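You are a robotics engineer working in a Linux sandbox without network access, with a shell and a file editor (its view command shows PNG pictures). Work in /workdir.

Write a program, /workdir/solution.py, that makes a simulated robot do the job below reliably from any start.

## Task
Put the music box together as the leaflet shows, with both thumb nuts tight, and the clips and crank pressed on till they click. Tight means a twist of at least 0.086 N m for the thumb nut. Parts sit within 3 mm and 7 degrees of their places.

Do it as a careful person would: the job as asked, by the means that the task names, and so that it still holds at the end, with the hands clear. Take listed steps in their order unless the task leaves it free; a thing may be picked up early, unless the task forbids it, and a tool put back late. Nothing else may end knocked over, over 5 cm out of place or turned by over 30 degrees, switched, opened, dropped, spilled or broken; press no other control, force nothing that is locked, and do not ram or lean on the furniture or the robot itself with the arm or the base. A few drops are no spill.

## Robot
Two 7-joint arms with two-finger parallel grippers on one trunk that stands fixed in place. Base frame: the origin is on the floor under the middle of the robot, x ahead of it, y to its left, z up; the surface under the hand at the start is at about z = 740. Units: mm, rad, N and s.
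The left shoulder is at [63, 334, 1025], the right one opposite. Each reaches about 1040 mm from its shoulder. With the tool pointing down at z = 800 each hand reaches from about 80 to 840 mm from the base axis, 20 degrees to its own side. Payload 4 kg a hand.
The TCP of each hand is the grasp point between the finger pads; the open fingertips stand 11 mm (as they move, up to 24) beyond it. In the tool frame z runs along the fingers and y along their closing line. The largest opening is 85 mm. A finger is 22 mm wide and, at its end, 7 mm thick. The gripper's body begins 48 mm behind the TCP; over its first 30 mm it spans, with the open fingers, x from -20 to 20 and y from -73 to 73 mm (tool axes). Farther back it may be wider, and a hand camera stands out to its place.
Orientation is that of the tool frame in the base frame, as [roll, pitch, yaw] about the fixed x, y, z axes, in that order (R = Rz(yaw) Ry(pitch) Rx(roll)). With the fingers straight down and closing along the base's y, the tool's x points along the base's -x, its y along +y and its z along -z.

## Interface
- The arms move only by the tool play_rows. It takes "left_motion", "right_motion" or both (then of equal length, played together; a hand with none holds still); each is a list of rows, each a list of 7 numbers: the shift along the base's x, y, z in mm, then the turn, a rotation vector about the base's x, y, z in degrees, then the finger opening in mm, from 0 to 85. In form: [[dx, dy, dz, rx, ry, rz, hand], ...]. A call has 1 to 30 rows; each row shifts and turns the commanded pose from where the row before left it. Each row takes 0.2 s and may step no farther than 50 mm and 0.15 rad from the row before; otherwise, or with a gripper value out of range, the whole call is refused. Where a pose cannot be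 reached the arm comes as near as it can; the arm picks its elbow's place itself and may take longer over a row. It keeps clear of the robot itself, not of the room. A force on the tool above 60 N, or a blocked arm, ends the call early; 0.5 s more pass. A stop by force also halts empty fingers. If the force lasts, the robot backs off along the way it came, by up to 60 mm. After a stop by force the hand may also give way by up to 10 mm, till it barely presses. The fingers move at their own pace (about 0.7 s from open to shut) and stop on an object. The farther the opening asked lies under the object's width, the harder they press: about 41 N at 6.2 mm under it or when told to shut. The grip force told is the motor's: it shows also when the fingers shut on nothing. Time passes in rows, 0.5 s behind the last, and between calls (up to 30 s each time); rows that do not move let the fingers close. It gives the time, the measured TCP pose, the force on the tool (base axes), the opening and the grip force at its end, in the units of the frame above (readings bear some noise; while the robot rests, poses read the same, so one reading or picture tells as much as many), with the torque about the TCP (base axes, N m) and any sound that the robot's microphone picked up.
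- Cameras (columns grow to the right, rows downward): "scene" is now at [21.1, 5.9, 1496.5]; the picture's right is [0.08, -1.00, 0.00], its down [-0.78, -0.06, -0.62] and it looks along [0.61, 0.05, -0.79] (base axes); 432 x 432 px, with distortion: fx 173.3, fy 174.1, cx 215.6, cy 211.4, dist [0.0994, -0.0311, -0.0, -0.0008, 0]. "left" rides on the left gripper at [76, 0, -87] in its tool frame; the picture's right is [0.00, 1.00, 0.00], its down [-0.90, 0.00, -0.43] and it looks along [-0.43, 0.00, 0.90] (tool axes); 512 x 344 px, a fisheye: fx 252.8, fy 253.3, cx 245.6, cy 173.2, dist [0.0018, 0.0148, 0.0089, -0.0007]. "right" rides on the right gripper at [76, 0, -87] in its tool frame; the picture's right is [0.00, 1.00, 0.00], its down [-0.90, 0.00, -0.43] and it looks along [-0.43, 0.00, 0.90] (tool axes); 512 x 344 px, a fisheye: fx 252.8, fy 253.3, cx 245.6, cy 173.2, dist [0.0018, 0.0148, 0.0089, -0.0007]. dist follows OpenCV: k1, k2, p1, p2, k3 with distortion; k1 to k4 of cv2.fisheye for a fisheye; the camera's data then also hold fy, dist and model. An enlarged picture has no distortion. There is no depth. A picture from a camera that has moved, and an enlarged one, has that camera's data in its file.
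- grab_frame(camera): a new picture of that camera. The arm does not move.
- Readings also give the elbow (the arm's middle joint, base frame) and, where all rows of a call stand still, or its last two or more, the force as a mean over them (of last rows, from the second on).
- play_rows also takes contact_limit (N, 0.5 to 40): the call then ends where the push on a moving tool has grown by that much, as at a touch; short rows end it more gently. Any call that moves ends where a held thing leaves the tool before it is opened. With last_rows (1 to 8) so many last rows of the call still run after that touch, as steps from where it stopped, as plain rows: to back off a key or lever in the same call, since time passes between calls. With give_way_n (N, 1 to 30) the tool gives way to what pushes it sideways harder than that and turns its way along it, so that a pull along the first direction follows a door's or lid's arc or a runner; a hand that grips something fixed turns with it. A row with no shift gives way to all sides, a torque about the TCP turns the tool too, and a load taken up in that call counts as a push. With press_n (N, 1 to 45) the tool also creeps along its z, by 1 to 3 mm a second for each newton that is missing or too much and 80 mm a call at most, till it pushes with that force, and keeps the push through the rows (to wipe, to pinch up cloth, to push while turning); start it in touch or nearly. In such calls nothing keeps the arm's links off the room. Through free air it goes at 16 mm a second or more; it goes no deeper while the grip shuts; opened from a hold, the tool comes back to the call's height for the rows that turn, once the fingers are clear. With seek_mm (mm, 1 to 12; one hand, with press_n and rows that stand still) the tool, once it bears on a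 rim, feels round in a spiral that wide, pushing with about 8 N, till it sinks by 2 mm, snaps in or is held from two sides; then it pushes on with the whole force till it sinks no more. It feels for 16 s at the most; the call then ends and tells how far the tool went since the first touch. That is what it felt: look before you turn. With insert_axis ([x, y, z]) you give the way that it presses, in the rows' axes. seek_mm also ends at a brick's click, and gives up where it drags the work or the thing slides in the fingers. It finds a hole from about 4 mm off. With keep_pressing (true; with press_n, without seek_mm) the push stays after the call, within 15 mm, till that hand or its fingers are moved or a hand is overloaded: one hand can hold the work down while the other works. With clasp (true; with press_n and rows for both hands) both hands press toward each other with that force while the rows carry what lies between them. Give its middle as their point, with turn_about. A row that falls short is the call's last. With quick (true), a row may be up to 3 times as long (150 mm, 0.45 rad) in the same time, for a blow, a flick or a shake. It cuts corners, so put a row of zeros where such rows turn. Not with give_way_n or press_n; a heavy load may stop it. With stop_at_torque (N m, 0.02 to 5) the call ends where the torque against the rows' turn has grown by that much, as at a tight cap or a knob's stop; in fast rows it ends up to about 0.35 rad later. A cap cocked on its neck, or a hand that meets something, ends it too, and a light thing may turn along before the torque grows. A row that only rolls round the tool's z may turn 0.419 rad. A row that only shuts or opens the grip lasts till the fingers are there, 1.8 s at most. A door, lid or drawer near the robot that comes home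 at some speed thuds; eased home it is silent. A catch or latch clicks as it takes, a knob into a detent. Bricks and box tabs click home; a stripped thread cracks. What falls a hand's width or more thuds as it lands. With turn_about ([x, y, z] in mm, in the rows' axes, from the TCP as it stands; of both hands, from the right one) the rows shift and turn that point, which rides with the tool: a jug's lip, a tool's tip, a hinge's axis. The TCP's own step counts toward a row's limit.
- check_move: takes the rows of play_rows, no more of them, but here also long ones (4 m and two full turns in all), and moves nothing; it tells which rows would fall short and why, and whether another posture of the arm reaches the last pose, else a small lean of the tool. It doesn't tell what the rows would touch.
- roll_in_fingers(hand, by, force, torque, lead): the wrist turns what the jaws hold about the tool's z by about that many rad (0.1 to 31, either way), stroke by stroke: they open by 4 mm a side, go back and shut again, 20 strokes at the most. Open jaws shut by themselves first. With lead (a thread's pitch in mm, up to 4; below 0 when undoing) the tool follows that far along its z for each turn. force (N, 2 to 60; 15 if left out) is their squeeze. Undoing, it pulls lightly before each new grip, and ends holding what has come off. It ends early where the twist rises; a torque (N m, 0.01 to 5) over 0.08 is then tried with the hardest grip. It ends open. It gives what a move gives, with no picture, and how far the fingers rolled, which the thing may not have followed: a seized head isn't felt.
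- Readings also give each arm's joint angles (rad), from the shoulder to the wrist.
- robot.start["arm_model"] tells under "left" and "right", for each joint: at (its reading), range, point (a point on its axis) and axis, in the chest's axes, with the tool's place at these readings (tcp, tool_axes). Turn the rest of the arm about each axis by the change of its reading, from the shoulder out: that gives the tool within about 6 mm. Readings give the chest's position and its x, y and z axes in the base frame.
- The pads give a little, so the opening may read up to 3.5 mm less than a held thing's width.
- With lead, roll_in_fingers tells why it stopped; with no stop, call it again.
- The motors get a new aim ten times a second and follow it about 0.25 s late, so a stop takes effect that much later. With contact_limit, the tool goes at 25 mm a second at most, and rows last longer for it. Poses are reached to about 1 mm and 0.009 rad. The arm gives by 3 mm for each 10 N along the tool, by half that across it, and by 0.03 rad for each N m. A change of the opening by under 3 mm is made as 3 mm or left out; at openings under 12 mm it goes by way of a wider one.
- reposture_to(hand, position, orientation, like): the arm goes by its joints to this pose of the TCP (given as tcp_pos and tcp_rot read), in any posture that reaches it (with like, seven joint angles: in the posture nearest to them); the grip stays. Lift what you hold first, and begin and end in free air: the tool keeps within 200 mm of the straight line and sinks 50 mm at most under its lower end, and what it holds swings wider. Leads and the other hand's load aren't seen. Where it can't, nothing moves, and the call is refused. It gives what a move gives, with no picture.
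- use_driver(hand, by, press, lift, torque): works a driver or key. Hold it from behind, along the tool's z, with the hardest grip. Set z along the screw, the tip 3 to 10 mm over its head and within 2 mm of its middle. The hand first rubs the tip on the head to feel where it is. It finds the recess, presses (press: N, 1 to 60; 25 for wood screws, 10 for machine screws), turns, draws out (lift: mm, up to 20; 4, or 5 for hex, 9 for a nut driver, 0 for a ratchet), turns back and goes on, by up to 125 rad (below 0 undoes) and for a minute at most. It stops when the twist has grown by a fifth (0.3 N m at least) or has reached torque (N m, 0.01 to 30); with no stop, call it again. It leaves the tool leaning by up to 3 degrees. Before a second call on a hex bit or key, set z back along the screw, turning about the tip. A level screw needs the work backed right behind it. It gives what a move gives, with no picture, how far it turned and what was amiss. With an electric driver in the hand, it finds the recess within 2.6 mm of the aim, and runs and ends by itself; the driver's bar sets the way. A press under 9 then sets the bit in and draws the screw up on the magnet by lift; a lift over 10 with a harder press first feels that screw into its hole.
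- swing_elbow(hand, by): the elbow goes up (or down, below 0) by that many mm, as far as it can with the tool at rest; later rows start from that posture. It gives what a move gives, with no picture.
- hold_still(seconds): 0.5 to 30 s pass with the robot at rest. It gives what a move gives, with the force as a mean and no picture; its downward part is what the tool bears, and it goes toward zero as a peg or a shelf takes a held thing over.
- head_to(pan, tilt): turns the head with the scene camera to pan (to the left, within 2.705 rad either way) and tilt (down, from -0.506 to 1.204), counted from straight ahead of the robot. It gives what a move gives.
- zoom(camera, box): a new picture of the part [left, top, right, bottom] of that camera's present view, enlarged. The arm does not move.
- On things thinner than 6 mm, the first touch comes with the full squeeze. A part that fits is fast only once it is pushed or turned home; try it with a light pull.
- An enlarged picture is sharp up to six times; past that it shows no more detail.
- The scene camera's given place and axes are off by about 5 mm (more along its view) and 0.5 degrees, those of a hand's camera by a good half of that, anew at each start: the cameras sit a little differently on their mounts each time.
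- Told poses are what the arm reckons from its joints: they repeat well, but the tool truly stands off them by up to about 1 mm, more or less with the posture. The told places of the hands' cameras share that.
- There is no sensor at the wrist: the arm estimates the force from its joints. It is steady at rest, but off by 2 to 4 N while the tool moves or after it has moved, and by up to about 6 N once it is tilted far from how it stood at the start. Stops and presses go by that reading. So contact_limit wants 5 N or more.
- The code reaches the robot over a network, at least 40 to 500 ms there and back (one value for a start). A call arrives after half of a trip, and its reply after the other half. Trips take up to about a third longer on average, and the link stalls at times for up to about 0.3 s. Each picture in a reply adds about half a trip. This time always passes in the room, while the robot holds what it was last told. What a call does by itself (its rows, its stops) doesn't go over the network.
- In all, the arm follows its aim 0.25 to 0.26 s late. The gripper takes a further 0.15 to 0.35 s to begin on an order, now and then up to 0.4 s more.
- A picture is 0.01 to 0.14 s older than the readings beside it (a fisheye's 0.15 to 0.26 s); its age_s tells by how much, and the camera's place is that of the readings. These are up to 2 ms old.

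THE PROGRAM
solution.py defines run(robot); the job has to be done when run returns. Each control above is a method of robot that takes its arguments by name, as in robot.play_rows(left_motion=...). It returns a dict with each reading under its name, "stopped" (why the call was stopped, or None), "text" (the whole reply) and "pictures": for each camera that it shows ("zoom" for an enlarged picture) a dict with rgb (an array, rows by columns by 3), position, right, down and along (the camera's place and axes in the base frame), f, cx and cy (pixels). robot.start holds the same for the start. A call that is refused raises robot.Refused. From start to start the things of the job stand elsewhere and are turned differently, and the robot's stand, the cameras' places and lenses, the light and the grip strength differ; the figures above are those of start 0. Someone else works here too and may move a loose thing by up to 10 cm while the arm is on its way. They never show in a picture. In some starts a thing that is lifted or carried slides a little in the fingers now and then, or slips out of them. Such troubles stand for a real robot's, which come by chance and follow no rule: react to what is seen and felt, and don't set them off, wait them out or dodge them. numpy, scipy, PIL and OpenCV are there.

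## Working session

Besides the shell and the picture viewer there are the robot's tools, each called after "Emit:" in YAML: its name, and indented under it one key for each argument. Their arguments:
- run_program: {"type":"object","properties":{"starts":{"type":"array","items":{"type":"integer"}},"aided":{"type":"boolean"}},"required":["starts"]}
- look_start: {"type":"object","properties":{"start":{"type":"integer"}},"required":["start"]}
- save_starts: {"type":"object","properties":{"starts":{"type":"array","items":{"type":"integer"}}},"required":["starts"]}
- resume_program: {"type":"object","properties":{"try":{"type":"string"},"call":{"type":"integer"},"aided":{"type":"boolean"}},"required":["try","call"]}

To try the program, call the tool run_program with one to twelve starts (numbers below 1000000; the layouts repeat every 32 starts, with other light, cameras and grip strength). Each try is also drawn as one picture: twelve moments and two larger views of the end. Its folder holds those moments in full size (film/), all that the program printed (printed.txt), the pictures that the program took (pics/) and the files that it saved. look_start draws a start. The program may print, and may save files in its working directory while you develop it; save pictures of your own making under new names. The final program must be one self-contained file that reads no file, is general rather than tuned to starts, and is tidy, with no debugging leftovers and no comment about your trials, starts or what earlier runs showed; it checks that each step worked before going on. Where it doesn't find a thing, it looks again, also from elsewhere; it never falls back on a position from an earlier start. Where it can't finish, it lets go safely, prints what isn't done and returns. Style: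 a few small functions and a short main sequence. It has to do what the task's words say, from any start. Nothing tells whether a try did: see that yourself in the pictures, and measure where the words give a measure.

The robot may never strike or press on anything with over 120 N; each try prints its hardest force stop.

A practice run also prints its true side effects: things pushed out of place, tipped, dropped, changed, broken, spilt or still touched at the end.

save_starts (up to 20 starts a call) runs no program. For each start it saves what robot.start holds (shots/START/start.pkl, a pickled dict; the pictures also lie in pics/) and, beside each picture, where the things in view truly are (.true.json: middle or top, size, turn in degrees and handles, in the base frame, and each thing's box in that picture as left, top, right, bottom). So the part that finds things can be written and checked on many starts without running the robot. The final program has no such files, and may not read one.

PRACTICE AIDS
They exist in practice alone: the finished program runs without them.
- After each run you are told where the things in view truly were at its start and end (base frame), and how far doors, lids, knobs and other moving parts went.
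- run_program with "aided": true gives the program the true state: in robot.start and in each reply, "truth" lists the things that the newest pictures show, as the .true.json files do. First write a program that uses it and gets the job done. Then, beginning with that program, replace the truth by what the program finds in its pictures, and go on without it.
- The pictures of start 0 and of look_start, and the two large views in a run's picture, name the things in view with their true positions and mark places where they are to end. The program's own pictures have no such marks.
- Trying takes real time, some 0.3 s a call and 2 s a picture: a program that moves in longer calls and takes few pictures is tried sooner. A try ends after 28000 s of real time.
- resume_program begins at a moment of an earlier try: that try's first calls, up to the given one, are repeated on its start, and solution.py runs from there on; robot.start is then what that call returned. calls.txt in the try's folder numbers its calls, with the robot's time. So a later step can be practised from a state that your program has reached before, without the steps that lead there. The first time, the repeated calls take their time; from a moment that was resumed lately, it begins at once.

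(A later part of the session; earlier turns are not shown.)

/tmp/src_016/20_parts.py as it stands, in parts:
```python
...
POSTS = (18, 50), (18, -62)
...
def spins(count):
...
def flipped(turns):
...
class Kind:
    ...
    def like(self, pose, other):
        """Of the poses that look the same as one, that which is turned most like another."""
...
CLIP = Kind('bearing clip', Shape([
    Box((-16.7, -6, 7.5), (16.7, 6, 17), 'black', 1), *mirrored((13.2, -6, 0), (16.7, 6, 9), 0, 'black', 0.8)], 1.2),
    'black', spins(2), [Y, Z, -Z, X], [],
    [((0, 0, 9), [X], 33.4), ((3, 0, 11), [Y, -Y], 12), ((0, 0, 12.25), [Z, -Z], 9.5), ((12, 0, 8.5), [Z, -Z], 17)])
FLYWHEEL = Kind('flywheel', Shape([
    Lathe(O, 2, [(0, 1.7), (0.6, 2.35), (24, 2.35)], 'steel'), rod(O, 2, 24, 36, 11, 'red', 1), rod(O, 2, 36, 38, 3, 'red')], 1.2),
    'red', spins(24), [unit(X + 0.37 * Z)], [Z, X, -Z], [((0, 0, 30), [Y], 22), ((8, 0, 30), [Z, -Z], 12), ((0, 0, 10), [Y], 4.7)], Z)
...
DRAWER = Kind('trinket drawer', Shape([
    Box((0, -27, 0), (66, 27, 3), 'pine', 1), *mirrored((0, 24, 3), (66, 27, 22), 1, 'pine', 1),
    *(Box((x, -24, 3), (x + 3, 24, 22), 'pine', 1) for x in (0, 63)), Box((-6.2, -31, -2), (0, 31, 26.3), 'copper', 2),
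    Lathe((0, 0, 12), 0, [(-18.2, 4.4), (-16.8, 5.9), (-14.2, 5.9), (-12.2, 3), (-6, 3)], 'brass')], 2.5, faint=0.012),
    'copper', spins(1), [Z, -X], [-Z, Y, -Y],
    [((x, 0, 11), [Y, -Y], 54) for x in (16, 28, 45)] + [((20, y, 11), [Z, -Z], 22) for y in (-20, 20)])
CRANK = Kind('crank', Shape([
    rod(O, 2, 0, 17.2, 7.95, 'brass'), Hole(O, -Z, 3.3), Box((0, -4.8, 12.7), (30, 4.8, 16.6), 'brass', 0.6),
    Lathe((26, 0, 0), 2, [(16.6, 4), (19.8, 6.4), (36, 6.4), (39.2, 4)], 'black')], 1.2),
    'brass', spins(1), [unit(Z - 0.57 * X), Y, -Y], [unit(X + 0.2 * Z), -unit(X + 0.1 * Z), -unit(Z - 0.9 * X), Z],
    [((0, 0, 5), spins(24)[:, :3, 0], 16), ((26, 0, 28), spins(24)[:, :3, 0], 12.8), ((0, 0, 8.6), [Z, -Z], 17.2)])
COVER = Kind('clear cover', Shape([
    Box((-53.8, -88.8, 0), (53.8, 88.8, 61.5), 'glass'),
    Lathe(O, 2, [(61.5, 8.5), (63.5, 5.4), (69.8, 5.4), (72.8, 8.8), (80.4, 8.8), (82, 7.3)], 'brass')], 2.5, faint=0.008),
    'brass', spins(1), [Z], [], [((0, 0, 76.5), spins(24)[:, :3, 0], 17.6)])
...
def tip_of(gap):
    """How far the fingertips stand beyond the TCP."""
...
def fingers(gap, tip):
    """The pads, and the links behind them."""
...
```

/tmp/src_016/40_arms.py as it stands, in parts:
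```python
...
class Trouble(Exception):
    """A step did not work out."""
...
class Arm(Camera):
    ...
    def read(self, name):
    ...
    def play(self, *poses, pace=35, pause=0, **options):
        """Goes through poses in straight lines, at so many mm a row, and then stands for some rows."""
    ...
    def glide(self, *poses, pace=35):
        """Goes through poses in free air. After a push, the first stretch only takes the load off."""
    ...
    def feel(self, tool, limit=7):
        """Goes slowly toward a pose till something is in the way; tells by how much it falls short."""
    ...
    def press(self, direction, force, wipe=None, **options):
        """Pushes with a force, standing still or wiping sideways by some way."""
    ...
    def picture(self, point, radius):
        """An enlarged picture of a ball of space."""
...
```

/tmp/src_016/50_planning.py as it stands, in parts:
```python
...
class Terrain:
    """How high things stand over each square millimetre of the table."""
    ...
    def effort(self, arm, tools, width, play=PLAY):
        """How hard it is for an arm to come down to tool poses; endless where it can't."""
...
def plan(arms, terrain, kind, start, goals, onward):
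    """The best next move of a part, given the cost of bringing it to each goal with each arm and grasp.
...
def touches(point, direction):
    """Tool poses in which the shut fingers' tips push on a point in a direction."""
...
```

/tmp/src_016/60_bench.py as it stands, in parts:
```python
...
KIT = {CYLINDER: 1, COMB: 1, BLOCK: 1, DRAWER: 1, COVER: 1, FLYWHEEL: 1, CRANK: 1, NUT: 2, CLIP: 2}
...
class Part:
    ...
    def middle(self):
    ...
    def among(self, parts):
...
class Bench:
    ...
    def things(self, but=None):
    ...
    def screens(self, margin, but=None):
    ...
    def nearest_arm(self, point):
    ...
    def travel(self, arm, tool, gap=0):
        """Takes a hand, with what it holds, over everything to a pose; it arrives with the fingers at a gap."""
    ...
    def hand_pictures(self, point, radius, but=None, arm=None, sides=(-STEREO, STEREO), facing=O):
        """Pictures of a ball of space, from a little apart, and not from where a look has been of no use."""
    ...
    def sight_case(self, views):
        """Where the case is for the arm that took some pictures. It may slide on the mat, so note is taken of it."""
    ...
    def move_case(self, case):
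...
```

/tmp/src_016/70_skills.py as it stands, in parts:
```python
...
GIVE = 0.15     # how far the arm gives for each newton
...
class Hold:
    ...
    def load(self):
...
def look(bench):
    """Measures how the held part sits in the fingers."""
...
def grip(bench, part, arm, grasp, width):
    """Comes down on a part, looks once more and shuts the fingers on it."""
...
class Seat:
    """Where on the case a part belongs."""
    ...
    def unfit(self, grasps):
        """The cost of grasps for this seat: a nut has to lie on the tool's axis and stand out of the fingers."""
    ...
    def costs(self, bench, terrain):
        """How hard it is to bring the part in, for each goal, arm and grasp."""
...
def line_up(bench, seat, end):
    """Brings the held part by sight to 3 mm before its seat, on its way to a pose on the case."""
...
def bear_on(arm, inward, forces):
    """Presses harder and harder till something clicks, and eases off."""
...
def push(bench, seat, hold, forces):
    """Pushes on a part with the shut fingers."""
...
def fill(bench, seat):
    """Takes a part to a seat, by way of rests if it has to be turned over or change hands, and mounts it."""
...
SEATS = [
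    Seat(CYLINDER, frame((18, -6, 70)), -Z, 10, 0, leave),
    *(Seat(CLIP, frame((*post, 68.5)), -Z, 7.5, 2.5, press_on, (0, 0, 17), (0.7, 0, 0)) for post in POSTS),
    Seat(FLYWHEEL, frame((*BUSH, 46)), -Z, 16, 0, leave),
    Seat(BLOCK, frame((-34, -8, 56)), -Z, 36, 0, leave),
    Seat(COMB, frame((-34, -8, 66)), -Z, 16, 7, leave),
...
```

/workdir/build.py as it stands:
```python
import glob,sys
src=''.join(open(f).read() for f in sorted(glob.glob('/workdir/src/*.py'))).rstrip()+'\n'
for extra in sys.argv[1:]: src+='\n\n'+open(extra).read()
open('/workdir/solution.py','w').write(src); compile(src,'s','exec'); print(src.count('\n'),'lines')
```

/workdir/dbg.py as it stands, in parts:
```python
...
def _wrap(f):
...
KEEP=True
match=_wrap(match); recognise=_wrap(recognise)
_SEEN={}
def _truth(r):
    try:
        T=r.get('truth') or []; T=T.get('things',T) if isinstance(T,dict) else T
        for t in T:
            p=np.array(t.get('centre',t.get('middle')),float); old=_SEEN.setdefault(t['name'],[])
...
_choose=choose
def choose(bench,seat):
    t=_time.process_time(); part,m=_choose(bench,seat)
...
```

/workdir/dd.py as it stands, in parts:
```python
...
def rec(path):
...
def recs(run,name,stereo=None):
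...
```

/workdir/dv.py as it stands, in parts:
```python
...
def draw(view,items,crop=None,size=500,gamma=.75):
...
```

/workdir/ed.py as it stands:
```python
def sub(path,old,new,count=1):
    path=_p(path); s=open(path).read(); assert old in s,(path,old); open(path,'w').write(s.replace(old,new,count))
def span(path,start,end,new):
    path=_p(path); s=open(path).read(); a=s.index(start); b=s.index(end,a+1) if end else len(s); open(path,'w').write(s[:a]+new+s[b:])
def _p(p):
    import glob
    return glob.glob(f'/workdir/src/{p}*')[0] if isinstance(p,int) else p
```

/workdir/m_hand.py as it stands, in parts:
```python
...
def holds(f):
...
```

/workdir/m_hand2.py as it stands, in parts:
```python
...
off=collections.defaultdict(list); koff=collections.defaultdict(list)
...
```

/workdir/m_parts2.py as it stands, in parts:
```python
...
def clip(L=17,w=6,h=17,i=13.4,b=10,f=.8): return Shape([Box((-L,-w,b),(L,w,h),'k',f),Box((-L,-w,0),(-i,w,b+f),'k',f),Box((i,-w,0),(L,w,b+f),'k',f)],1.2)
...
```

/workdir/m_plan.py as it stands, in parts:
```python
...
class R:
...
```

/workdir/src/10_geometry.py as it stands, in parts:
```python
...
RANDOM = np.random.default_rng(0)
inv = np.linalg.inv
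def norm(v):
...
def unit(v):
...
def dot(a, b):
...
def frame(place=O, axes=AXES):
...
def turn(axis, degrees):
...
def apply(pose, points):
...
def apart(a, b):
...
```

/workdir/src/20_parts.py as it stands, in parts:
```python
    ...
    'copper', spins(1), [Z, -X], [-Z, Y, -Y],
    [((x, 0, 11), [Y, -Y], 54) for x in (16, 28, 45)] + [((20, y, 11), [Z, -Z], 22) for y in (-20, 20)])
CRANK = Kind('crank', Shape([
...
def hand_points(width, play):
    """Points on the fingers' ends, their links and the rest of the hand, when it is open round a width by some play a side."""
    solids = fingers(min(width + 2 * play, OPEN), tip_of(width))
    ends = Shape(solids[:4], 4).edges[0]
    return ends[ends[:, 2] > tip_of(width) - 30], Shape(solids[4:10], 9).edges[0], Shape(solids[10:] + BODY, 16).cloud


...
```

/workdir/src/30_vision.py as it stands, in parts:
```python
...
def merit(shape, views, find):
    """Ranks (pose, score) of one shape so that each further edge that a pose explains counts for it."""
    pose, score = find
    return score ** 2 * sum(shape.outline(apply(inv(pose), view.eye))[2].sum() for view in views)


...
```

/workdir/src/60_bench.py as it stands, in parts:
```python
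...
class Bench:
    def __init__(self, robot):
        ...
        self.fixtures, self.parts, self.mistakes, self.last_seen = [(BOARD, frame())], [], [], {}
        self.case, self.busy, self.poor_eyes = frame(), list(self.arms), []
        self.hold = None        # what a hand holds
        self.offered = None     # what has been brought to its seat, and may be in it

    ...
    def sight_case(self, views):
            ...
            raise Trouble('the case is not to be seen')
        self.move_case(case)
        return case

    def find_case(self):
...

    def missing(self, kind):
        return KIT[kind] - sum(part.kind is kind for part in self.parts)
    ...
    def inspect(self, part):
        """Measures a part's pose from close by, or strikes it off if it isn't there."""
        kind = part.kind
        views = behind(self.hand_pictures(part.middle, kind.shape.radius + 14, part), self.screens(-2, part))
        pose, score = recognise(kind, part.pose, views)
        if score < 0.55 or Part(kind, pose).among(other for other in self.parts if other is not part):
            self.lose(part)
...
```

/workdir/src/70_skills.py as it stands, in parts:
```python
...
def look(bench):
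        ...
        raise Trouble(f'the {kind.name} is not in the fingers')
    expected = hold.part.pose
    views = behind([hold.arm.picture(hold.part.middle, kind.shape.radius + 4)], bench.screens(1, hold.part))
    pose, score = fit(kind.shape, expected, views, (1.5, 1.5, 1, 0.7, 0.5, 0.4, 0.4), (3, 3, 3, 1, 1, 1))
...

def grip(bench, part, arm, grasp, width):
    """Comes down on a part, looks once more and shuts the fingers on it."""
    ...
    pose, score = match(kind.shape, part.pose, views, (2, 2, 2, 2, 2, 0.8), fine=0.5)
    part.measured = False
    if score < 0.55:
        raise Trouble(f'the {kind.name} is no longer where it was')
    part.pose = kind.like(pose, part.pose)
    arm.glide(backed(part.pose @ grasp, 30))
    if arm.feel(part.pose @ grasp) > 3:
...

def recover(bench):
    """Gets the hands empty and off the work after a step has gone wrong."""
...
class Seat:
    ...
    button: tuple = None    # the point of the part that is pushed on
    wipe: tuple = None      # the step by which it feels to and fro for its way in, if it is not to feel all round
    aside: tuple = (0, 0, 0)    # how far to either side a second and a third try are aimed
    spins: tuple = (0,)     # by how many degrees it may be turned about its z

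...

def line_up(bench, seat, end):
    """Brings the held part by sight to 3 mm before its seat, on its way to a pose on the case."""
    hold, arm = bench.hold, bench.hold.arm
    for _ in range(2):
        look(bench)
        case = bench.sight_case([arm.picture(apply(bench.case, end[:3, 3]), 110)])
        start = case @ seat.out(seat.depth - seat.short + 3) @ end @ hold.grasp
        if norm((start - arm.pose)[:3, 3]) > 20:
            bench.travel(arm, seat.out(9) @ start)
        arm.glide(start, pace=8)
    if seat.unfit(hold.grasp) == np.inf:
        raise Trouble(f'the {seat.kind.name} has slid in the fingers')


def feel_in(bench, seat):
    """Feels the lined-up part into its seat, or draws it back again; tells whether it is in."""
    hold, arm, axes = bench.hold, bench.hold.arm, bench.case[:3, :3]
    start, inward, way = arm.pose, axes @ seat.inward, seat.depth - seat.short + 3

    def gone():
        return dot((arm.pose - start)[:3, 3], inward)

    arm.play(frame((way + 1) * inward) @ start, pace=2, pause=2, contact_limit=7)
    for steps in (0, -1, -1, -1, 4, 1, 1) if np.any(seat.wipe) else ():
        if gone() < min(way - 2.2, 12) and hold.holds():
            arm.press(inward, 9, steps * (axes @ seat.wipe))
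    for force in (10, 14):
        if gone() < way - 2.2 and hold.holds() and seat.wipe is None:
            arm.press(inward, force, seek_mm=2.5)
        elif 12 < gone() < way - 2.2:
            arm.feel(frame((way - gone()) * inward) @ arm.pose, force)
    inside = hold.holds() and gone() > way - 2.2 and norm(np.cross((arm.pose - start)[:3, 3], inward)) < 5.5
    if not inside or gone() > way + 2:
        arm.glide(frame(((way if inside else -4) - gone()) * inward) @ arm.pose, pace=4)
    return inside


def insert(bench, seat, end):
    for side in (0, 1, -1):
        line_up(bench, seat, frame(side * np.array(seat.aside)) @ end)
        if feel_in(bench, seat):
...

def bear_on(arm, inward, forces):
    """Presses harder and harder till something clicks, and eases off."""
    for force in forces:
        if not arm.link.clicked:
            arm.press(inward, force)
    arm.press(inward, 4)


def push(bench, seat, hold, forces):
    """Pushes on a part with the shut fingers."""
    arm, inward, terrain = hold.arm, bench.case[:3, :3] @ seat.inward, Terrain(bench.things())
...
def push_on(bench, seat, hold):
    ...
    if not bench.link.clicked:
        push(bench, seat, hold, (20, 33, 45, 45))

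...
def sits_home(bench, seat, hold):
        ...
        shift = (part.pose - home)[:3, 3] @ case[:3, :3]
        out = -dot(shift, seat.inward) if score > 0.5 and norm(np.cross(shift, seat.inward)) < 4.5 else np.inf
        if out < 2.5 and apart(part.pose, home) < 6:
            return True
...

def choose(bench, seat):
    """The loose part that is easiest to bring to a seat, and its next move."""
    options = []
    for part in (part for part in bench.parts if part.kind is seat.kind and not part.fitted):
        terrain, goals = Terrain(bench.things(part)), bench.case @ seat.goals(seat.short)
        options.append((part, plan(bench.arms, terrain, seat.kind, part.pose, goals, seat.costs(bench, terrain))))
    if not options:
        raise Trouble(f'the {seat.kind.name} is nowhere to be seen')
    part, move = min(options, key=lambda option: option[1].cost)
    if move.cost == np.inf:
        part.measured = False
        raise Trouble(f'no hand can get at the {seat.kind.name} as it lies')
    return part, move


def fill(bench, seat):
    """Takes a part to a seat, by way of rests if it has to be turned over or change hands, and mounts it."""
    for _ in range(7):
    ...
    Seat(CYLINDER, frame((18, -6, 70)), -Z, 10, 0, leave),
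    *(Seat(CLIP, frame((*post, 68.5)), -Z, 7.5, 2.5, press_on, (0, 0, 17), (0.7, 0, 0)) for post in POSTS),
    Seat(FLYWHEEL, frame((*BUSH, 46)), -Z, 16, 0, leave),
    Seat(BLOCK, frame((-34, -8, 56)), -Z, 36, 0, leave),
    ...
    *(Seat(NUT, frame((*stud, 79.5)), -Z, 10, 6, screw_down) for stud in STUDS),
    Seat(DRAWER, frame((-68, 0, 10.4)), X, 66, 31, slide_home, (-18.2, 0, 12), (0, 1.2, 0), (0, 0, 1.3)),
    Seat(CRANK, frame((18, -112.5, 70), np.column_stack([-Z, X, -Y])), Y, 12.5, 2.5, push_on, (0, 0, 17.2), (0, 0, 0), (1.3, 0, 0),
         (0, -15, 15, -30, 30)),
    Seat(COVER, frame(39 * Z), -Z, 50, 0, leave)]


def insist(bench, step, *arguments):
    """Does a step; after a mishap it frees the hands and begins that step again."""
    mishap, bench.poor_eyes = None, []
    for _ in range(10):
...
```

```bash
cd /workdir; cat > t2.py <<'E'
from ed import *
sub(20,'''    [((x, 0, 11), [Y, -Y], 54) for x in (16, 28, 45)] + [((20, y, 11), [Z, -Z], 22) for y in (-20, 20)])''',
'''    [*(((x, 0, 11), [Y, -Y], 54) for x in (16, 28, 45)), *(((20, y, 11), [Z, -Z], 22) for y in (-20, 20)),
     *(((29.9, y, 11), [X, -X], 72.2) for y in (-20, 20))])''')
sub(20,'''    ends = Shape(solids[:4], 4).edges[0]
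''','''    ends, shut = (Shape(boxes, 4).edges[0] for boxes in (solids[:4], fingers(width, tip_of(width))[:2]))
    ends = np.vstack([ends, shut[np.abs(shut[:, 1]) < width / 2 + 1]])
''')
sub(20,'"""Points on the fingers\' ends, their links and the rest of the hand, when it is open round a width by some play a side."""',
'"""Points on the fingers\' ends, their links and the rest of the hand, as it shuts on a width from some play a side."""')
sub(60,'''        self.move_case(case)
        return case
''','''        self.move_case(case)
        return raised(case, -case[2, 3] / 2)    # one picture tells its height no better than the mat does
''')
sub(60,'''        self.case, self.busy, self.poor_eyes = frame(), list(self.arms), []
''','''        self.case, self.busy = frame(), list(self.arms)
        self.poor_eyes = []     # from where a look has been of no use in this step
        self.doubts = []        # the parts, as they then lay, that a hand has given up on in this step
''')
sub(60,'''    def missing(self, kind):''','''    def doubt(self, part):
        """Takes note that a part has to be measured anew; tells whether that has been done before where it lies."""
        part.measured, again = False, part.among(self.doubts)
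        self.doubts.append(copy.copy(part))
        return again

    def missing(self, kind):''')
span(70,'    expected = hold.part.pose\n','def grip(','''    view, = behind([hold.arm.picture(hold.part.middle, kind.shape.radius + 4)], bench.screens(1, hold.part))
    pose, score = in_hand(kind, inv(hold.grasp), view.within(view.tool))
    if score < 0.5:
        raise Trouble(f'the {kind.name} sits badly in the fingers')
    hold.grasp = inv(pose)


''')
sub(70,'''    part.measured = False
    if score < 0.55:
        raise Trouble(f'the {kind.name} is no longer where it was')
    part.pose = kind.like(pose, part.pose)
''','''    if score < 0.55 and (not bench.doubt(part) or score < 0.35):
        raise Trouble(f'the {kind.name} is no longer where it was')
    part.pose, part.measured = kind.like(pose, part.pose), False
''')
sub(70,'''def recover(bench):''','''def draw_out(bench, part):
    """Draws a part, under the shut fingertips, away from the things that hem it in."""
    terrain, cloud = Terrain(bench.things(part)), apply(part.pose, part.kind.shape.cloud)
    ways, level = 35 * spins(16)[:, :3, 0], min(terrain.room(frame(), cloud, 0), 0)
    blocked = sum(terrain.room(frame(share * ways), cloud, 0) < level - 2 for share in (0.3, 0.6, 1))
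    room = sum(np.minimum(terrain.room(frame(ways), cloud, margin), 0) for margin in (12, 26, 40))
    way = ways[np.argmax(room - 300 * blocked - norm((part.middle + ways + 120 * X) * (1, 0.3, 0)) / 3)]
    top = cloud[np.argmax(cloud[:, 2] - norm(cloud - part.middle - way / 20) / 4)]
    arm, tools = bench.nearest_arm(top), touches(top, -Z)
    cost = sum(terrain.effort(arm, frame(shift) @ tools, 0, 0) for shift in (O, way))
    if cost.min() < np.inf:
        bench.travel(arm, raised(tools[np.argmin(cost)], 12))
        arm.feel(raised(arm.pose, -15))
        arm.press(-Z, 8, way)


def recover(bench):''')
span(70,'    wipe: tuple = None','    spins: tuple','''    asides: tuple = ()      # how far aside further tries are aimed, if it is not to feel round for its way in
    sights: tuple = ()      # points of the case to look at as well, where the seat alone does not show how it stands
''')
span(70,'def line_up(','def bear_on(','''def line_up(bench, seat, end):
    """Brings the held part by sight to 3 mm before its seat, on its way to a pose on the case."""
    hold, arm = bench.hold, bench.hold.arm
    look(bench)
    if seat.unfit(hold.grasp) == np.inf:
        raise Trouble(f'the {seat.kind.name} has slid in the fingers')
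    sights = [(end[:3, 3], 110), *((np.array(point), 45) for point in seat.sights)]
    case = bench.sight_case([arm.picture(apply(bench.case, point), radius) for point, radius in sights])
    start = case @ seat.out(seat.depth - seat.short + 3) @ end @ hold.grasp
    if norm((start - arm.pose)[:3, 3]) > 20:
        bench.travel(arm, seat.out(9) @ start)
    arm.glide(start, pace=8)


def feel_in(bench, seat):
    """Feels the lined-up part into its seat, or draws it back again; tells whether it is in."""
    hold, arm = bench.hold, bench.hold.arm
    start, inward, way = arm.pose, bench.case[:3, :3] @ seat.inward, seat.depth - seat.short + 3

    def gone():
        return dot((arm.pose - start)[:3, 3], inward)

    arm.play(frame((way + 1) * inward) @ start, pace=2, pause=2, contact_limit=7)
    for force in (10, 14):
        if gone() < way - 2.2 and hold.holds() and not seat.asides:
            arm.press(inward, force, seek_mm=2.5)
        elif 7 < gone() < way - 2.2:
            arm.feel(frame((way - gone()) * inward) @ arm.pose, force)
    inside = hold.holds() and gone() > way - 2.2 and norm(np.cross((arm.pose - start)[:3, 3], inward)) < 5.5
    if not inside or gone() > way + 2:
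        arm.glide(frame(((way if inside else -2) - gone()) * inward) @ arm.pose, pace=4)
    return inside


def insert(bench, seat, end):
    line_up(bench, seat, end)
    for aside in (O, *(seat.asides or (O, O))):
        line_up(bench, seat, frame(aside) @ end)
        if feel_in(bench, seat):
            return
    raise Trouble(f'the {seat.kind.name} does not go in')


''')
sub(70,'''            arm.press(inward, force)
    arm.press(inward, 4)''','''            arm.press(inward, force) if force <= HARDEST else arm.play(frame(2 * GIVE * (force - HARDEST) * inward) @ arm.pose, pause=4)
    arm.press(inward, 4)''')
span(70,'def bear_on(','def push(','''def bear_on(arm, inward, forces):
    """Presses harder and harder till something clicks, and eases off. The last newtons come from the arm's own give."""
    for force in itertools.takewhile(lambda _: not arm.link.clicked, forces):
        arm.press(inward, min(force, 45))
        if force > 45 and not arm.link.clicked:
            arm.play(frame(2 * GIVE * (force - 45) * inward) @ arm.pose, pace=0.5, pause=3)
    arm.press(inward, 4)


''')
sub(70,'(20, 33, 45, 45))','(20, 33, 45, 52))')
sub(70,'''        out = -dot(shift, seat.inward) if score > 0.5 and norm(np.cross(shift, seat.inward)) < 4.5 else np.inf
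''','''        in_line = score > 0.5 and norm(np.cross(shift, seat.inward)) < (2 if kind is CLIP else 4.5)
        out = -dot(shift, seat.inward) if in_line else np.inf
''')
span(70,'def choose(','def fill(','''def choose(bench, seat):
    """The loose part that lies on the case or else is easiest to bring to a seat, and its next move."""
    loose, options = [part for part in bench.parts if part.kind is seat.kind and not part.fitted], []
    if not loose:
        raise Trouble(f'the {seat.kind.name} is nowhere to be seen')
    for part in [part for part in loose if part.middle[2] > 40] or loose:
        terrain, goals = Terrain(bench.things(part)), bench.case @ seat.goals(seat.short)
        options.append((part, plan(bench.arms, terrain, seat.kind, part.pose, goals, seat.costs(bench, terrain))))
    part, move = min(options, key=lambda option: option[1].cost)
    if move.cost == np.inf:
        if bench.doubt(part):
            draw_out(bench, part)
        raise Trouble(f'no hand can get at the {seat.kind.name} as it lies')
    return part, move


''')
span(70,'    *(Seat(CLIP,','    Seat(FLYWHEEL','''    *(Seat(CLIP, frame((*post, 68.5)), -Z, 7.5, 2.5, press_on, (0, 0, 17), tuple(np.outer((-1, 1, 0, -2, 2, 0), 0.6 * X)))
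      for post in POSTS),
''')
span(70,'    Seat(DRAWER,','    Seat(COVER','''    Seat(DRAWER, frame((-68, 0, 10.4)), X, 66, 31, slide_home, (-18.2, 0, 12),
         tuple(way * side for way in (1, 2) for side in (1.2 * Y, -1.2 * Y, 0.9 * Z, -0.9 * Z)), ((-55, 95, 42), (-55, -95, 42))),
    Seat(CRANK, frame((18, -112.5, 69.7), np.column_stack([-Z, X, -Y])), Y, 12.5, 2.5, push_on, (0, 0, 17.2),
         tuple(-1.5 * turn(Y, (30, -30, 90, -90, 150, -150))[:, :3, 2]), spins=(0, -15, 15, -30, 30)),
''')
sub(70,'mishap, bench.poor_eyes = None, []','mishap, bench.poor_eyes, bench.doubts = None, [], []')
sub('dbg.py','match=_wrap(match); recognise=_wrap(recognise)','''match=_wrap(match); recognise=_wrap(recognise)
_in_hand=in_hand
def in_hand(kind,pose,view):
    def match(shape,p,views):
        q,s=_in_hand(kind,pose,view); return view.tool@q,s
    q,s=_wrap(match)(kind.shape,view.tool@pose,[view.within(inv(view.tool))]); return inv(view.tool)@q,s''')
E
python3 t2.py; python3 build.py dbg.py; cat /tmp/r16.txt /tmp/r15.txt
```

```text
1845 lines
    cylinder 15 4.1s each
    cylinder 9 4.2s each
```

```bash
cd /workdir; cat > t.py <<'E'
from m_plan import *
d=rec('runs/016_start6/d142.pkl'); c=rec('runs/016_start6/d011.pkl')
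np.set_printoptions(precision=2,suppress=True,linewidth=200)
p,s=recognise(DRAWER,d['prior'],d['views']); print(s,p[2,:3])
b=Bench(R(6))
for a in b.arms: a.base=frame((-658,-44,-748))
b.parts=[Part(DRAWER,p,True),Part(COVER,c['pose'],True)]+[Part(s.kind,s.pose,True,True) for s in SEATS[:8]]
for i in range(3):
    t=time.time(); part,m=choose(b,SEATS[8]); print(m.cost,m.arm.name,m.width,m.last,m.end[:3,3],time.time()-t); part.pose=m.end
    if m.last: break
E
OMP_NUM_THREADS=1 python3 t.py; sleep 400; cat /tmp/r16.txt /tmp/r15.txt
```

```text
0.7744196283281258 [-0.03  0.    1.  ]
3.1991701733102658 right 72.2 False [-120.1  -89.1    2. ] 6.946714162826538
0.9158740113754389 left 54.0 True [-99.    0.   10.4] 0.6806409358978271
    cylinder 15 4.1s each
    comb 10 4.7s each
block 10d109 old 0.41 new 0.39 turn 65 [ -1.4   4.2 -11.6] up [-0. -0.  1.]
    block 15 4.1s each
drawer 6d10 old 0.82 new 0.78 turn 179 [ 0.  -0.1  2.3] up [-0.  0.  1.]
drawer 6d142 old 0.81 new 0.77 turn 179 [ 0.1 -0.1  2.4] up [-0.  0.  1.]
drawer 6d144 old 0.84 new 0.81 turn 180 [-0.  -0.   2.1] up [-0.  0.  1.]
drawer 6d146 old 0.84 new 0.81 turn 180 [-0.  -0.   2.1] up [-0.  0.  1.]
drawer 6d148 old 0.83 new 0.81 turn 180 [-0.  -0.   2.1] up [-0.  0.  1.]
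drawer 6d150 old 0.82 new 0.77 turn 179 [0.  0.  2.1] up [-0.  0.  1.]
drawer 6d152 old 0.83 new 0.80 turn 180 [-0.  -0.   2.1] up [-0.  0.  1.]
drawer 6d154 old 0.84 new 0.81 turn 180 [-0.  -0.   2.2] up [-0.  0.  1.]
drawer 6d156 old 0.84 new 0.81 turn 180 [-0.   0.   2.2] up [-0.  0.  1.]
drawer 6d158 old 0.81 new 0.78 turn 179 [ 0.  -0.1  2.4] up [-0.  0.  1.]
    drawer 29 4.6s each
    cover 11 3.8s each
    flywheel 10 4.6s each
crank 14d121 old 0.16 new 0.16 turn 80 [-1.1  2.2 11.5] up [0.2 1.  0. ]
    crank 24 4.5s each
    cylinder 9 4.2s each
    comb 11 4.6s each
    block 8 5.0s each
    drawer 23 4.9s each
cover 7d142 old 0.41 new 0.45 turn 100 [  4.6   2.1 -17.9] up [-0.  0. -1.]
    cover 11 3.8s each
flywheel 10d49 old 0.10 new 0.08 turn 139 [  9.5   1.7 -20. ] up [ 0.9  0.1 -0.4]
flywheel 4d62 old 0.41 new 0.41 turn 18 [-4.6 -2.8  0.8] up [-0.3 -0.1 -0.9]
    flywheel 13 4.2s each
crank 7d126 old 0.49 new 0.40 turn 20 [18.1 -3.9 -6.9] up [-1.  -0.1 -0.1]
    crank 16 5.4s each
nut 2d88 old 0.08 new 0.09 turn 87 [-0.5  2.9 -5.2] up [ 0.2  0.4 -0.9]
    nut 20 3.2s each
clip 1d40 old 0.56 new 0.73 turn 72 [ -0.8   4.1 -11.8] up [-0.  0.  1.]
clip 1d49 old 0.53 new 0.57 turn 111 [ -3.8 -35.5   2.2] up [ 0.1 -0.  -1. ]
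```

```bash
cd /workdir; cat > t2.py <<'E'
from ed import *
sub(60,'''        views = behind(self.hand_pictures(part.middle, kind.shape.radius + 14, part), self.screens(-2, part))
        pose, score = recognise(kind, part.pose, views)
''','''        pose, middle = part.pose, np.inf
        for _ in range(2):
            if norm(Part(kind, pose).middle - middle) > 10:
                middle = Part(kind, pose).middle
                views = behind(self.hand_pictures(middle, kind.shape.radius + 14, part), self.screens(-2, part))
                pose, score = recognise(kind, pose, views)
''')
span(60,'        pose, middle = part.pose, np.inf','        if score < 0.55 or Part','''        for _ in range(2):
            middle = Part(kind, pose).middle
            views = behind(self.hand_pictures(middle, kind.shape.radius + 14, part), self.screens(-2, part))
            pose, score = recognise(kind, pose, views)
            if score < 0.4 or norm(Part(kind, pose).middle - middle) < 10:
                break
''')
sub(60,'''        kind = part.kind
        for _ in range(2):''','''        kind, pose = part.kind, part.pose
        for _ in range(2):''')
E
python3 t2.py; python3 build.py dbg.py; sleep 240; tail -n +20 /tmp/r16.txt; tail -n +14 /tmp/r15.txt; pgrep -f m_rec
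```

```text
1849 lines
nut 8d161 old 0.08 new 0.08 turn 31 [ 6.7 -8.2  1.9] up [0.2 0.2 1. ]
    nut 27 3.6s each
clip 10d16 old 0.70 new 0.69 turn 173 [-1.7 -0.3  0.9] up [-0.  0. -1.]
clip 14d42 old 0.52 new 0.54 turn 45 [-5.6 -0.8  0. ] up [ 0.1  0.8 -0.5]
clip 16d17 old 0.84 new 0.89 turn 9 [-0.8 -0.  -0.1] up [-0.  1. -0.]
clip 2d16 old 0.51 new 0.88 turn 179 [ 1.7  6.5 -4. ] up [-0.1 -0.9  0.4]
clip 2d18 old 0.34 new 0.38 turn 39 [-2.8  1.2 -6.7] up [-0.1 -0.1  1. ]
clip 6d45 old 0.53 new 0.41 turn 16 [-3.3  8.  16.9] up [1.  0.1 0.1]
clip 6d46 old 0.67 new 0.79 turn 161 [ 3.3 12.  15.4] up [-0.8  0.6  0.1]
clip 7d35 old 0.63 new 0.68 turn 164 [1.  2.2 5.5] up [-0.   0.1 -1. ]
clip 8d54 old 0.88 new 0.73 turn 110 [ 5.3  2.8 -3.2] up [ 0.  -0.3  0.9]
    clip 51 3.2s each
clip 1d40 old 0.56 new 0.73 turn 72 [ -0.8   4.1 -11.8] up [-0.  0.  1.]
clip 1d49 old 0.53 new 0.57 turn 111 [ -3.8 -35.5   2.2] up [ 0.1 -0.  -1. ]
clip 14d36 old 0.51 new 0.59 turn 92 [-4.1  1.9  1.9] up [ 1.   0.2 -0.1]
clip 2d18 old 0.39 new 0.36 turn 172 [13.4 -1.6  7.7] up [-0.   0.2 -1. ]
clip 4d29 old 0.10 new 0.11 turn 14 [1.4 1.4 2.4] up [0.1 0.5 0.9]
    clip 41 3.4s each
```

```bash
cd /workdir; rm -f v/a.png; python3 - <<'E'
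import pickle,numpy as np,cv2
from PIL import Image
D=[x for f in('/tmp/r16.pkl','/tmp/r15.pkl') for x in pickle.load(open(f,'rb')) if x[0] in('clip10d16','clip14d42','clip2d16','clip2d18','clip6d45','clip6d46','clip7d35','clip8d54','clip1d40','clip1d49','clip14d36')]
ims=[]
for n,(a,b) in D[:12]:
    im=np.ascontiguousarray(np.hstack([a,b])); cv2.putText(im,n,(3,16),0,.55,(255,255,0),2); ims.append(cv2.resize(im,(440,220)))
while len(ims)%3: ims.append(ims[0]*0)
Image.fromarray(np.vstack([np.hstack(ims[i:i+3]) for i in range(0,len(ims),3)])).save('v/a.png')
E
```

```text
(no output)
```

View /workdir/v/a.png

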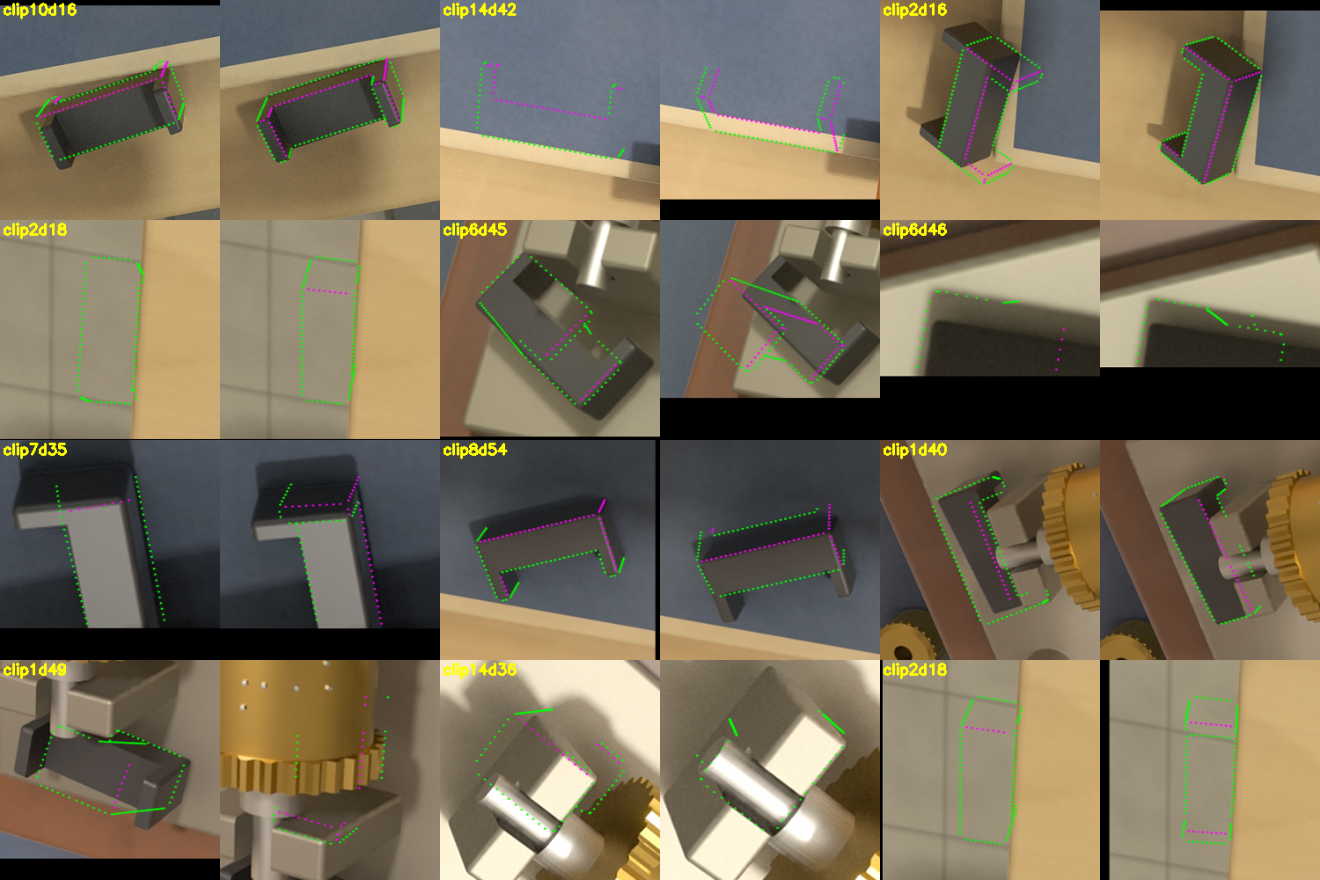

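```bash
cd /workdir; cat > m_rec2.py <<'E'
# recognise with disturbed first guesses, on records that were fitted well
from dd import *
import sys,time,os
np.set_printoptions(precision=1,suppress=True,linewidth=200)
if os.environ.get('V'): exec(open(os.environ['V']).read())
SH={k.name.split()[-1]:k for k in KIT}
for name in sys.argv[2:]:
    K=SH[name]; rng=np.random.default_rng(1); t=time.time(); bad=[]; n=0; hard=[]
    for d in recs('01[56]',name,True):
        if d['args']: continue
        if name=='clip' and d['id'] in('10d16','6d45','1d49','1d40','2d16') and d['score']<.75:
            p,s=recognise(K,d['prior'],d['views']); hard.append('%s:%.2f'%(d['id'],s)); continue
        if d['score']<{'clip':.84,'crank':.75,'drawer':.7}.get(name,.7) or (name=='drawer' and d['id'][:2]=='6d') or (n>=int(sys.argv[1]) and d['id']!='8d54'): continue
        mid=apply(d['pose'],K.shape.middle); prior=nudged(d['pose'],np.r_[rng.normal(size=3),np.clip(rng.normal(size=3),-1.5,1.5)*(6,6,9)],mid)
        p,s=recognise(K,prior,d['views']); p=K.like(p,d['pose']); n+=1
        a=apart(p,d['pose']); e=norm(apply(p,K.shape.middle)-mid)
        if (a>12 and not (K is COVER and a>170)) or e>3: bad.append('%s:%.2f/%.2f(%.0f,%.0f)'%(d['id'],s,d['score'],a,e))
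    print(name,len(bad),'of',n,'%.1fs'%((time.time()-t)/(n+len(hard))),*bad,'|',*hard,flush=True)
E
cat > /tmp/v1.py <<'E'
def merit(shape, views, find):
    length = 0
    for view in views:
        eye = apply(inv(find[0]), view.eye)
        points, tangents, weights = shape.outline(eye)
        length += weights @ norm(np.cross(tangents, unit(points - eye)))
    return find[1] ** 2 * length

def recognise(kind, pose, views):
    def rank(find):
        return merit(shape, views, find) * sum(likeness(shape, find[0][None], view, 0.5, kind.colour)[0] for view in views)

    shape, step = kind.shape, max(1.5, kind.shape.radius / 40)
    steps = np.r_[np.ones(3) * 90 * step / shape.radius, np.ones(3) * step]
    area = apply(pose, shape.cloud).min(0) + np.array([(-150, -150, 0), (250, 250, 0)])
    spotted, _ = best(spot(shape, kind.colour, kind.rests + kind.ups, views[0], area))
    finds = [match(shape, guess, views, np.r_[steps[:3], 4, 4, 8], kind.colour) for guess in (pose, spotted) if guess is not None]
    for doubt, blurs in (((5, 5, 8), (2.2, 1.6, 1.2, 0.8, 0.5)), ((2.5, 2.5, 5), (1.5, 1.1, 0.8, 0.6, 0.4))):
        for turns in [scattered(shape, up, 3000) for up in kind.rests + kind.ups] + [frame(axes=Rotation.random(6000, RANDOM).as_matrix())]:
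            middles = apply(pose, shape.middle) + RANDOM.normal(size=(len(turns), 3)) * doubt
            guesses = search(shape, frame(middles - apply(turns, shape.middle)) @ turns, views, steps * blurs[0] / 1.5, step * np.array(blurs), kind.colour)
            finds += [fit(shape, guess, views, (3, 2, 2, 1.5, 1, 0.7, 0.7)) for guess in guesses[:2]]
        pose, _ = max(finds, key=rank)
    flips = frame(shape.middle) @ flipped(spins(2)) @ frame(-shape.middle)
    return max(finds + [match(shape, guess, views, steps, kind.colour) for guess in pose @ flips], key=rank)
E
export OMP_NUM_THREADS=1 OPENBLAS_NUM_THREADS=1; (python3 m_rec2.py 36 clip crank > /tmp/a.txt & V=/tmp/v1.py python3 m_rec2.py 36 clip crank > /tmp/b.txt; wait); cat /tmp/a.txt /tmp/b.txt
```

```text
clip 0 of 37 3.4s | 1d40:0.73 1d49:0.76 10d16:0.73 2d16:0.51 6d45:0.80
crank 0 of 36 4.8s |
clip 0 of 37 4.7s | 1d40:0.73 1d49:0.76 10d16:0.69 2d16:0.88 6d45:0.81
crank 0 of 36 6.6s |
```

```bash
cd /workdir; grep "TRUTH bearing" runs/016_start10/log.txt | sed -n 3,6p; rm -f v/a.png; python3 - <<'E'
from dd import *
exec(open('/tmp/v1.py').read())
np.set_printoptions(precision=2,suppress=True)
d=rec('runs/016_start10/d016.pkl'); p,s=recognise(CLIP,d['prior'],d['views']); print(s,apply(p,CLIP.shape.middle),p[2,:3])
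q,s=recognise(CLIP,frame((-213,231,-2))@frame(-CLIP.shape.middle),d['views']); print(s,apply(q,CLIP.shape.middle),q[2,:3])
Image.fromarray(np.hstack([draw(v,[(CLIP.shape,x)],None,330) for x in (p,q) for v in d['views']])).save('v/a.png')
E
```

```text
  TRUTH bearing clip [-217.  233.   -0.] {'yaw': 11.0, 'tilt': 180}
  TRUTH bearing clip [-124.  337.    6.] {'yaw': -78.0, 'tilt': 90}
  TRUTH bearing clip [-217.  231.   31.] {'yaw': 11.0, 'tilt': 180}
  TRUTH bearing clip [-70.  86. 101.] {'yaw': 148.0, 'tilt': 156}
0.6896536008769885 [-214.74  230.34    0.64] [ 0.03 -0.04 -1.  ]
0.689510952683117 [-214.74  230.33    0.64] [ 0.03 -0.04 -1.  ]
```

View /workdir/v/a.png

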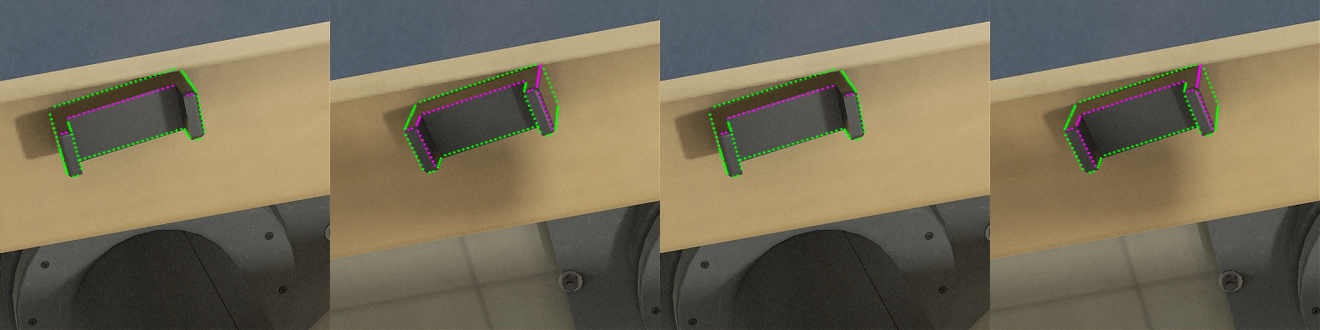

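```bash
cd /workdir; cat > t2.py <<'E'
from ed import *
span(30,'    pose, score = find\n','def match(','''    (pose, score), length = find, 0
    for eye in (apply(inv(pose), view.eye) for view in views):
        points, tangents, weights = shape.outline(eye)
        length += weights @ norm(np.cross(tangents, unit(points - eye)))
    return score ** 2 * length


''')
span(30,'def recognise(','def in_hand(','''def recognise(kind, pose, views):
    """The pose and score of a part that lies near a pose, whichever way it is turned."""
    def rank(find):
        return merit(shape, views, find) * sum(likeness(shape, find[0][None], view, 0.5, kind.colour)[0] for view in views)

    shape, ups, step = kind.shape, kind.rests + kind.ups, max(1.5, kind.shape.radius / 40)
    steps = np.r_[np.ones(3) * 90 * step / shape.radius, np.ones(3) * step]
    area = apply(pose, shape.cloud).min(0) + np.array([(-150, -150, 0), (250, 250, 0)])
    spotted, _ = best(spot(shape, kind.colour, ups, views[0], area))
    finds = [match(shape, guess, views, np.r_[steps[:3], 4, 4, 8], kind.colour) for guess in (pose, spotted) if guess is not None]
    for doubt, coarse in (((5, 5, 8), 1.4), ((2.5, 2.5, 5), 1)):
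        for turns in [scattered(shape, up, 3000) for up in ups] + [frame(axes=Rotation.random(6000, RANDOM).as_matrix())]:
            middles = apply(pose, shape.middle) + RANDOM.normal(size=(len(turns), 3)) * doubt
            guesses = search(shape, frame(middles - apply(turns, shape.middle)) @ turns, views, coarse * steps,
                             coarse * step * np.array([1.5, 1.1, 0.8, 0.6, 0.4]), kind.colour)
            finds += [fit(shape, guess, views, (3, 2, 2, 1.5, 1, 0.7, 0.7)) for guess in guesses[:2]]
        pose, _ = max(finds, key=rank)
    flips = frame(shape.middle) @ flipped(spins(2)) @ frame(-shape.middle)
    return max(finds + [match(shape, guess, views, steps, kind.colour) for guess in pose @ flips], key=rank)


''')
E
python3 t2.py; python3 build.py dbg.py; export OMP_NUM_THREADS=1 OPENBLAS_NUM_THREADS=1; (python3 m_rec2.py 10 cylinder comb block drawer cover flywheel nut > /tmp/a.txt & python3 m_hand.py 01[56] /tmp/h16.pkl cylinder clip cover; wait); cat /tmp/a.txt;  python3 m_hand2.py /tmp/h16.pkl | grep -v "old \[ *-[0-9][0-9]" | sed -E 's/old.*new/new/'
```

```text
1854 lines
cylinder 0 of 10 4.4s |
comb 0 of 10 5.1s |
block 0 of 10 4.8s |
drawer 0 of 10 6.3s |
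cover 0 of 10 4.3s |
flywheel 2 of 10 5.9s 1d12:0.77/0.91(180,22) 10d12:0.79/0.87(180,22) |
nut 0 of 10 4.7s |
015_start0 clip l d 38 new [-0.5 -0.3 -1.1] 0.83 turn 3
015_start1 clip l d 47 new [ 0.2  3.9 -2.8] 0.71 turn 24
015_start10 clip r d 38 new [ 0.3  0.8 -1. ] 0.88 turn 2
015_start4 cylinder l d 24 new [ 0.  -0.8 -0.5] 0.77 turn 4
015_start7 cylinder l d 22 new [-1.2 -0.1 -0.2] 0.73 turn 8
016_start0 clip l d 35 new [-0.3  0.2 -0.1] 0.95 turn 17
016_start0 clip l d 43 new [-1.  -0.4 -2.9] 0.81 turn 2
016_start10 clip r d 34 new [ 0.   0.  -5.6] 0.73 turn 44
016_start10 clip l d 53 new [ 6.8  3.8 11.9] 0.90 turn 0
016_start14 clip l d 38 new [ 0.3  0.1 -0.6] 0.91 turn 4
016_start6 clip l d 37 new [-0.5  0.   0.1] 0.94 turn 13
016_start6 clip l d 49 new [ 0.1  1.4 -3.3] 0.87 turn 1
016_start6 clip l d 68 new [ 0.4 -0.5  0.5] 0.96 turn 15
016_start7 cylinder l d 24 new [-0.1  2.7 -6.9] 0.75 turn 7
016_start7 clip l d 38 new [ -3.1  -7.1 -15.2] 0.89 turn 6
016_start7 clip l d 50 new [ 0.1 -1.4  1.1] 0.95 turn 14
016_start7 clip r d 63 new [-1.3  5.8 -0.5] 0.82 turn 10
016_start8 cylinder l d 42 new [-0.8 -1.4  6.6] 0.49 turn 3
016_start8 cover r d 256 new [-1.4  1.7 -3.7] 0.86 turn 0
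cylinder 18 [0.2 0.2 0. ] mean [2.2 1.6] max [11.4  7.4] score min 0.38 0.49 p10 0.58 0.61
clip 62 [0.3 0.2 0.6] mean [13.2 12.3] max [318.2 316.5] score min 0.65 0.66 p10 0.86 0.85
cover 13 [-0.1  0.1  0.2] mean [0.7 1. ] max [1.  4.3] score min 0.69 0.71 p10 0.78 0.78
```

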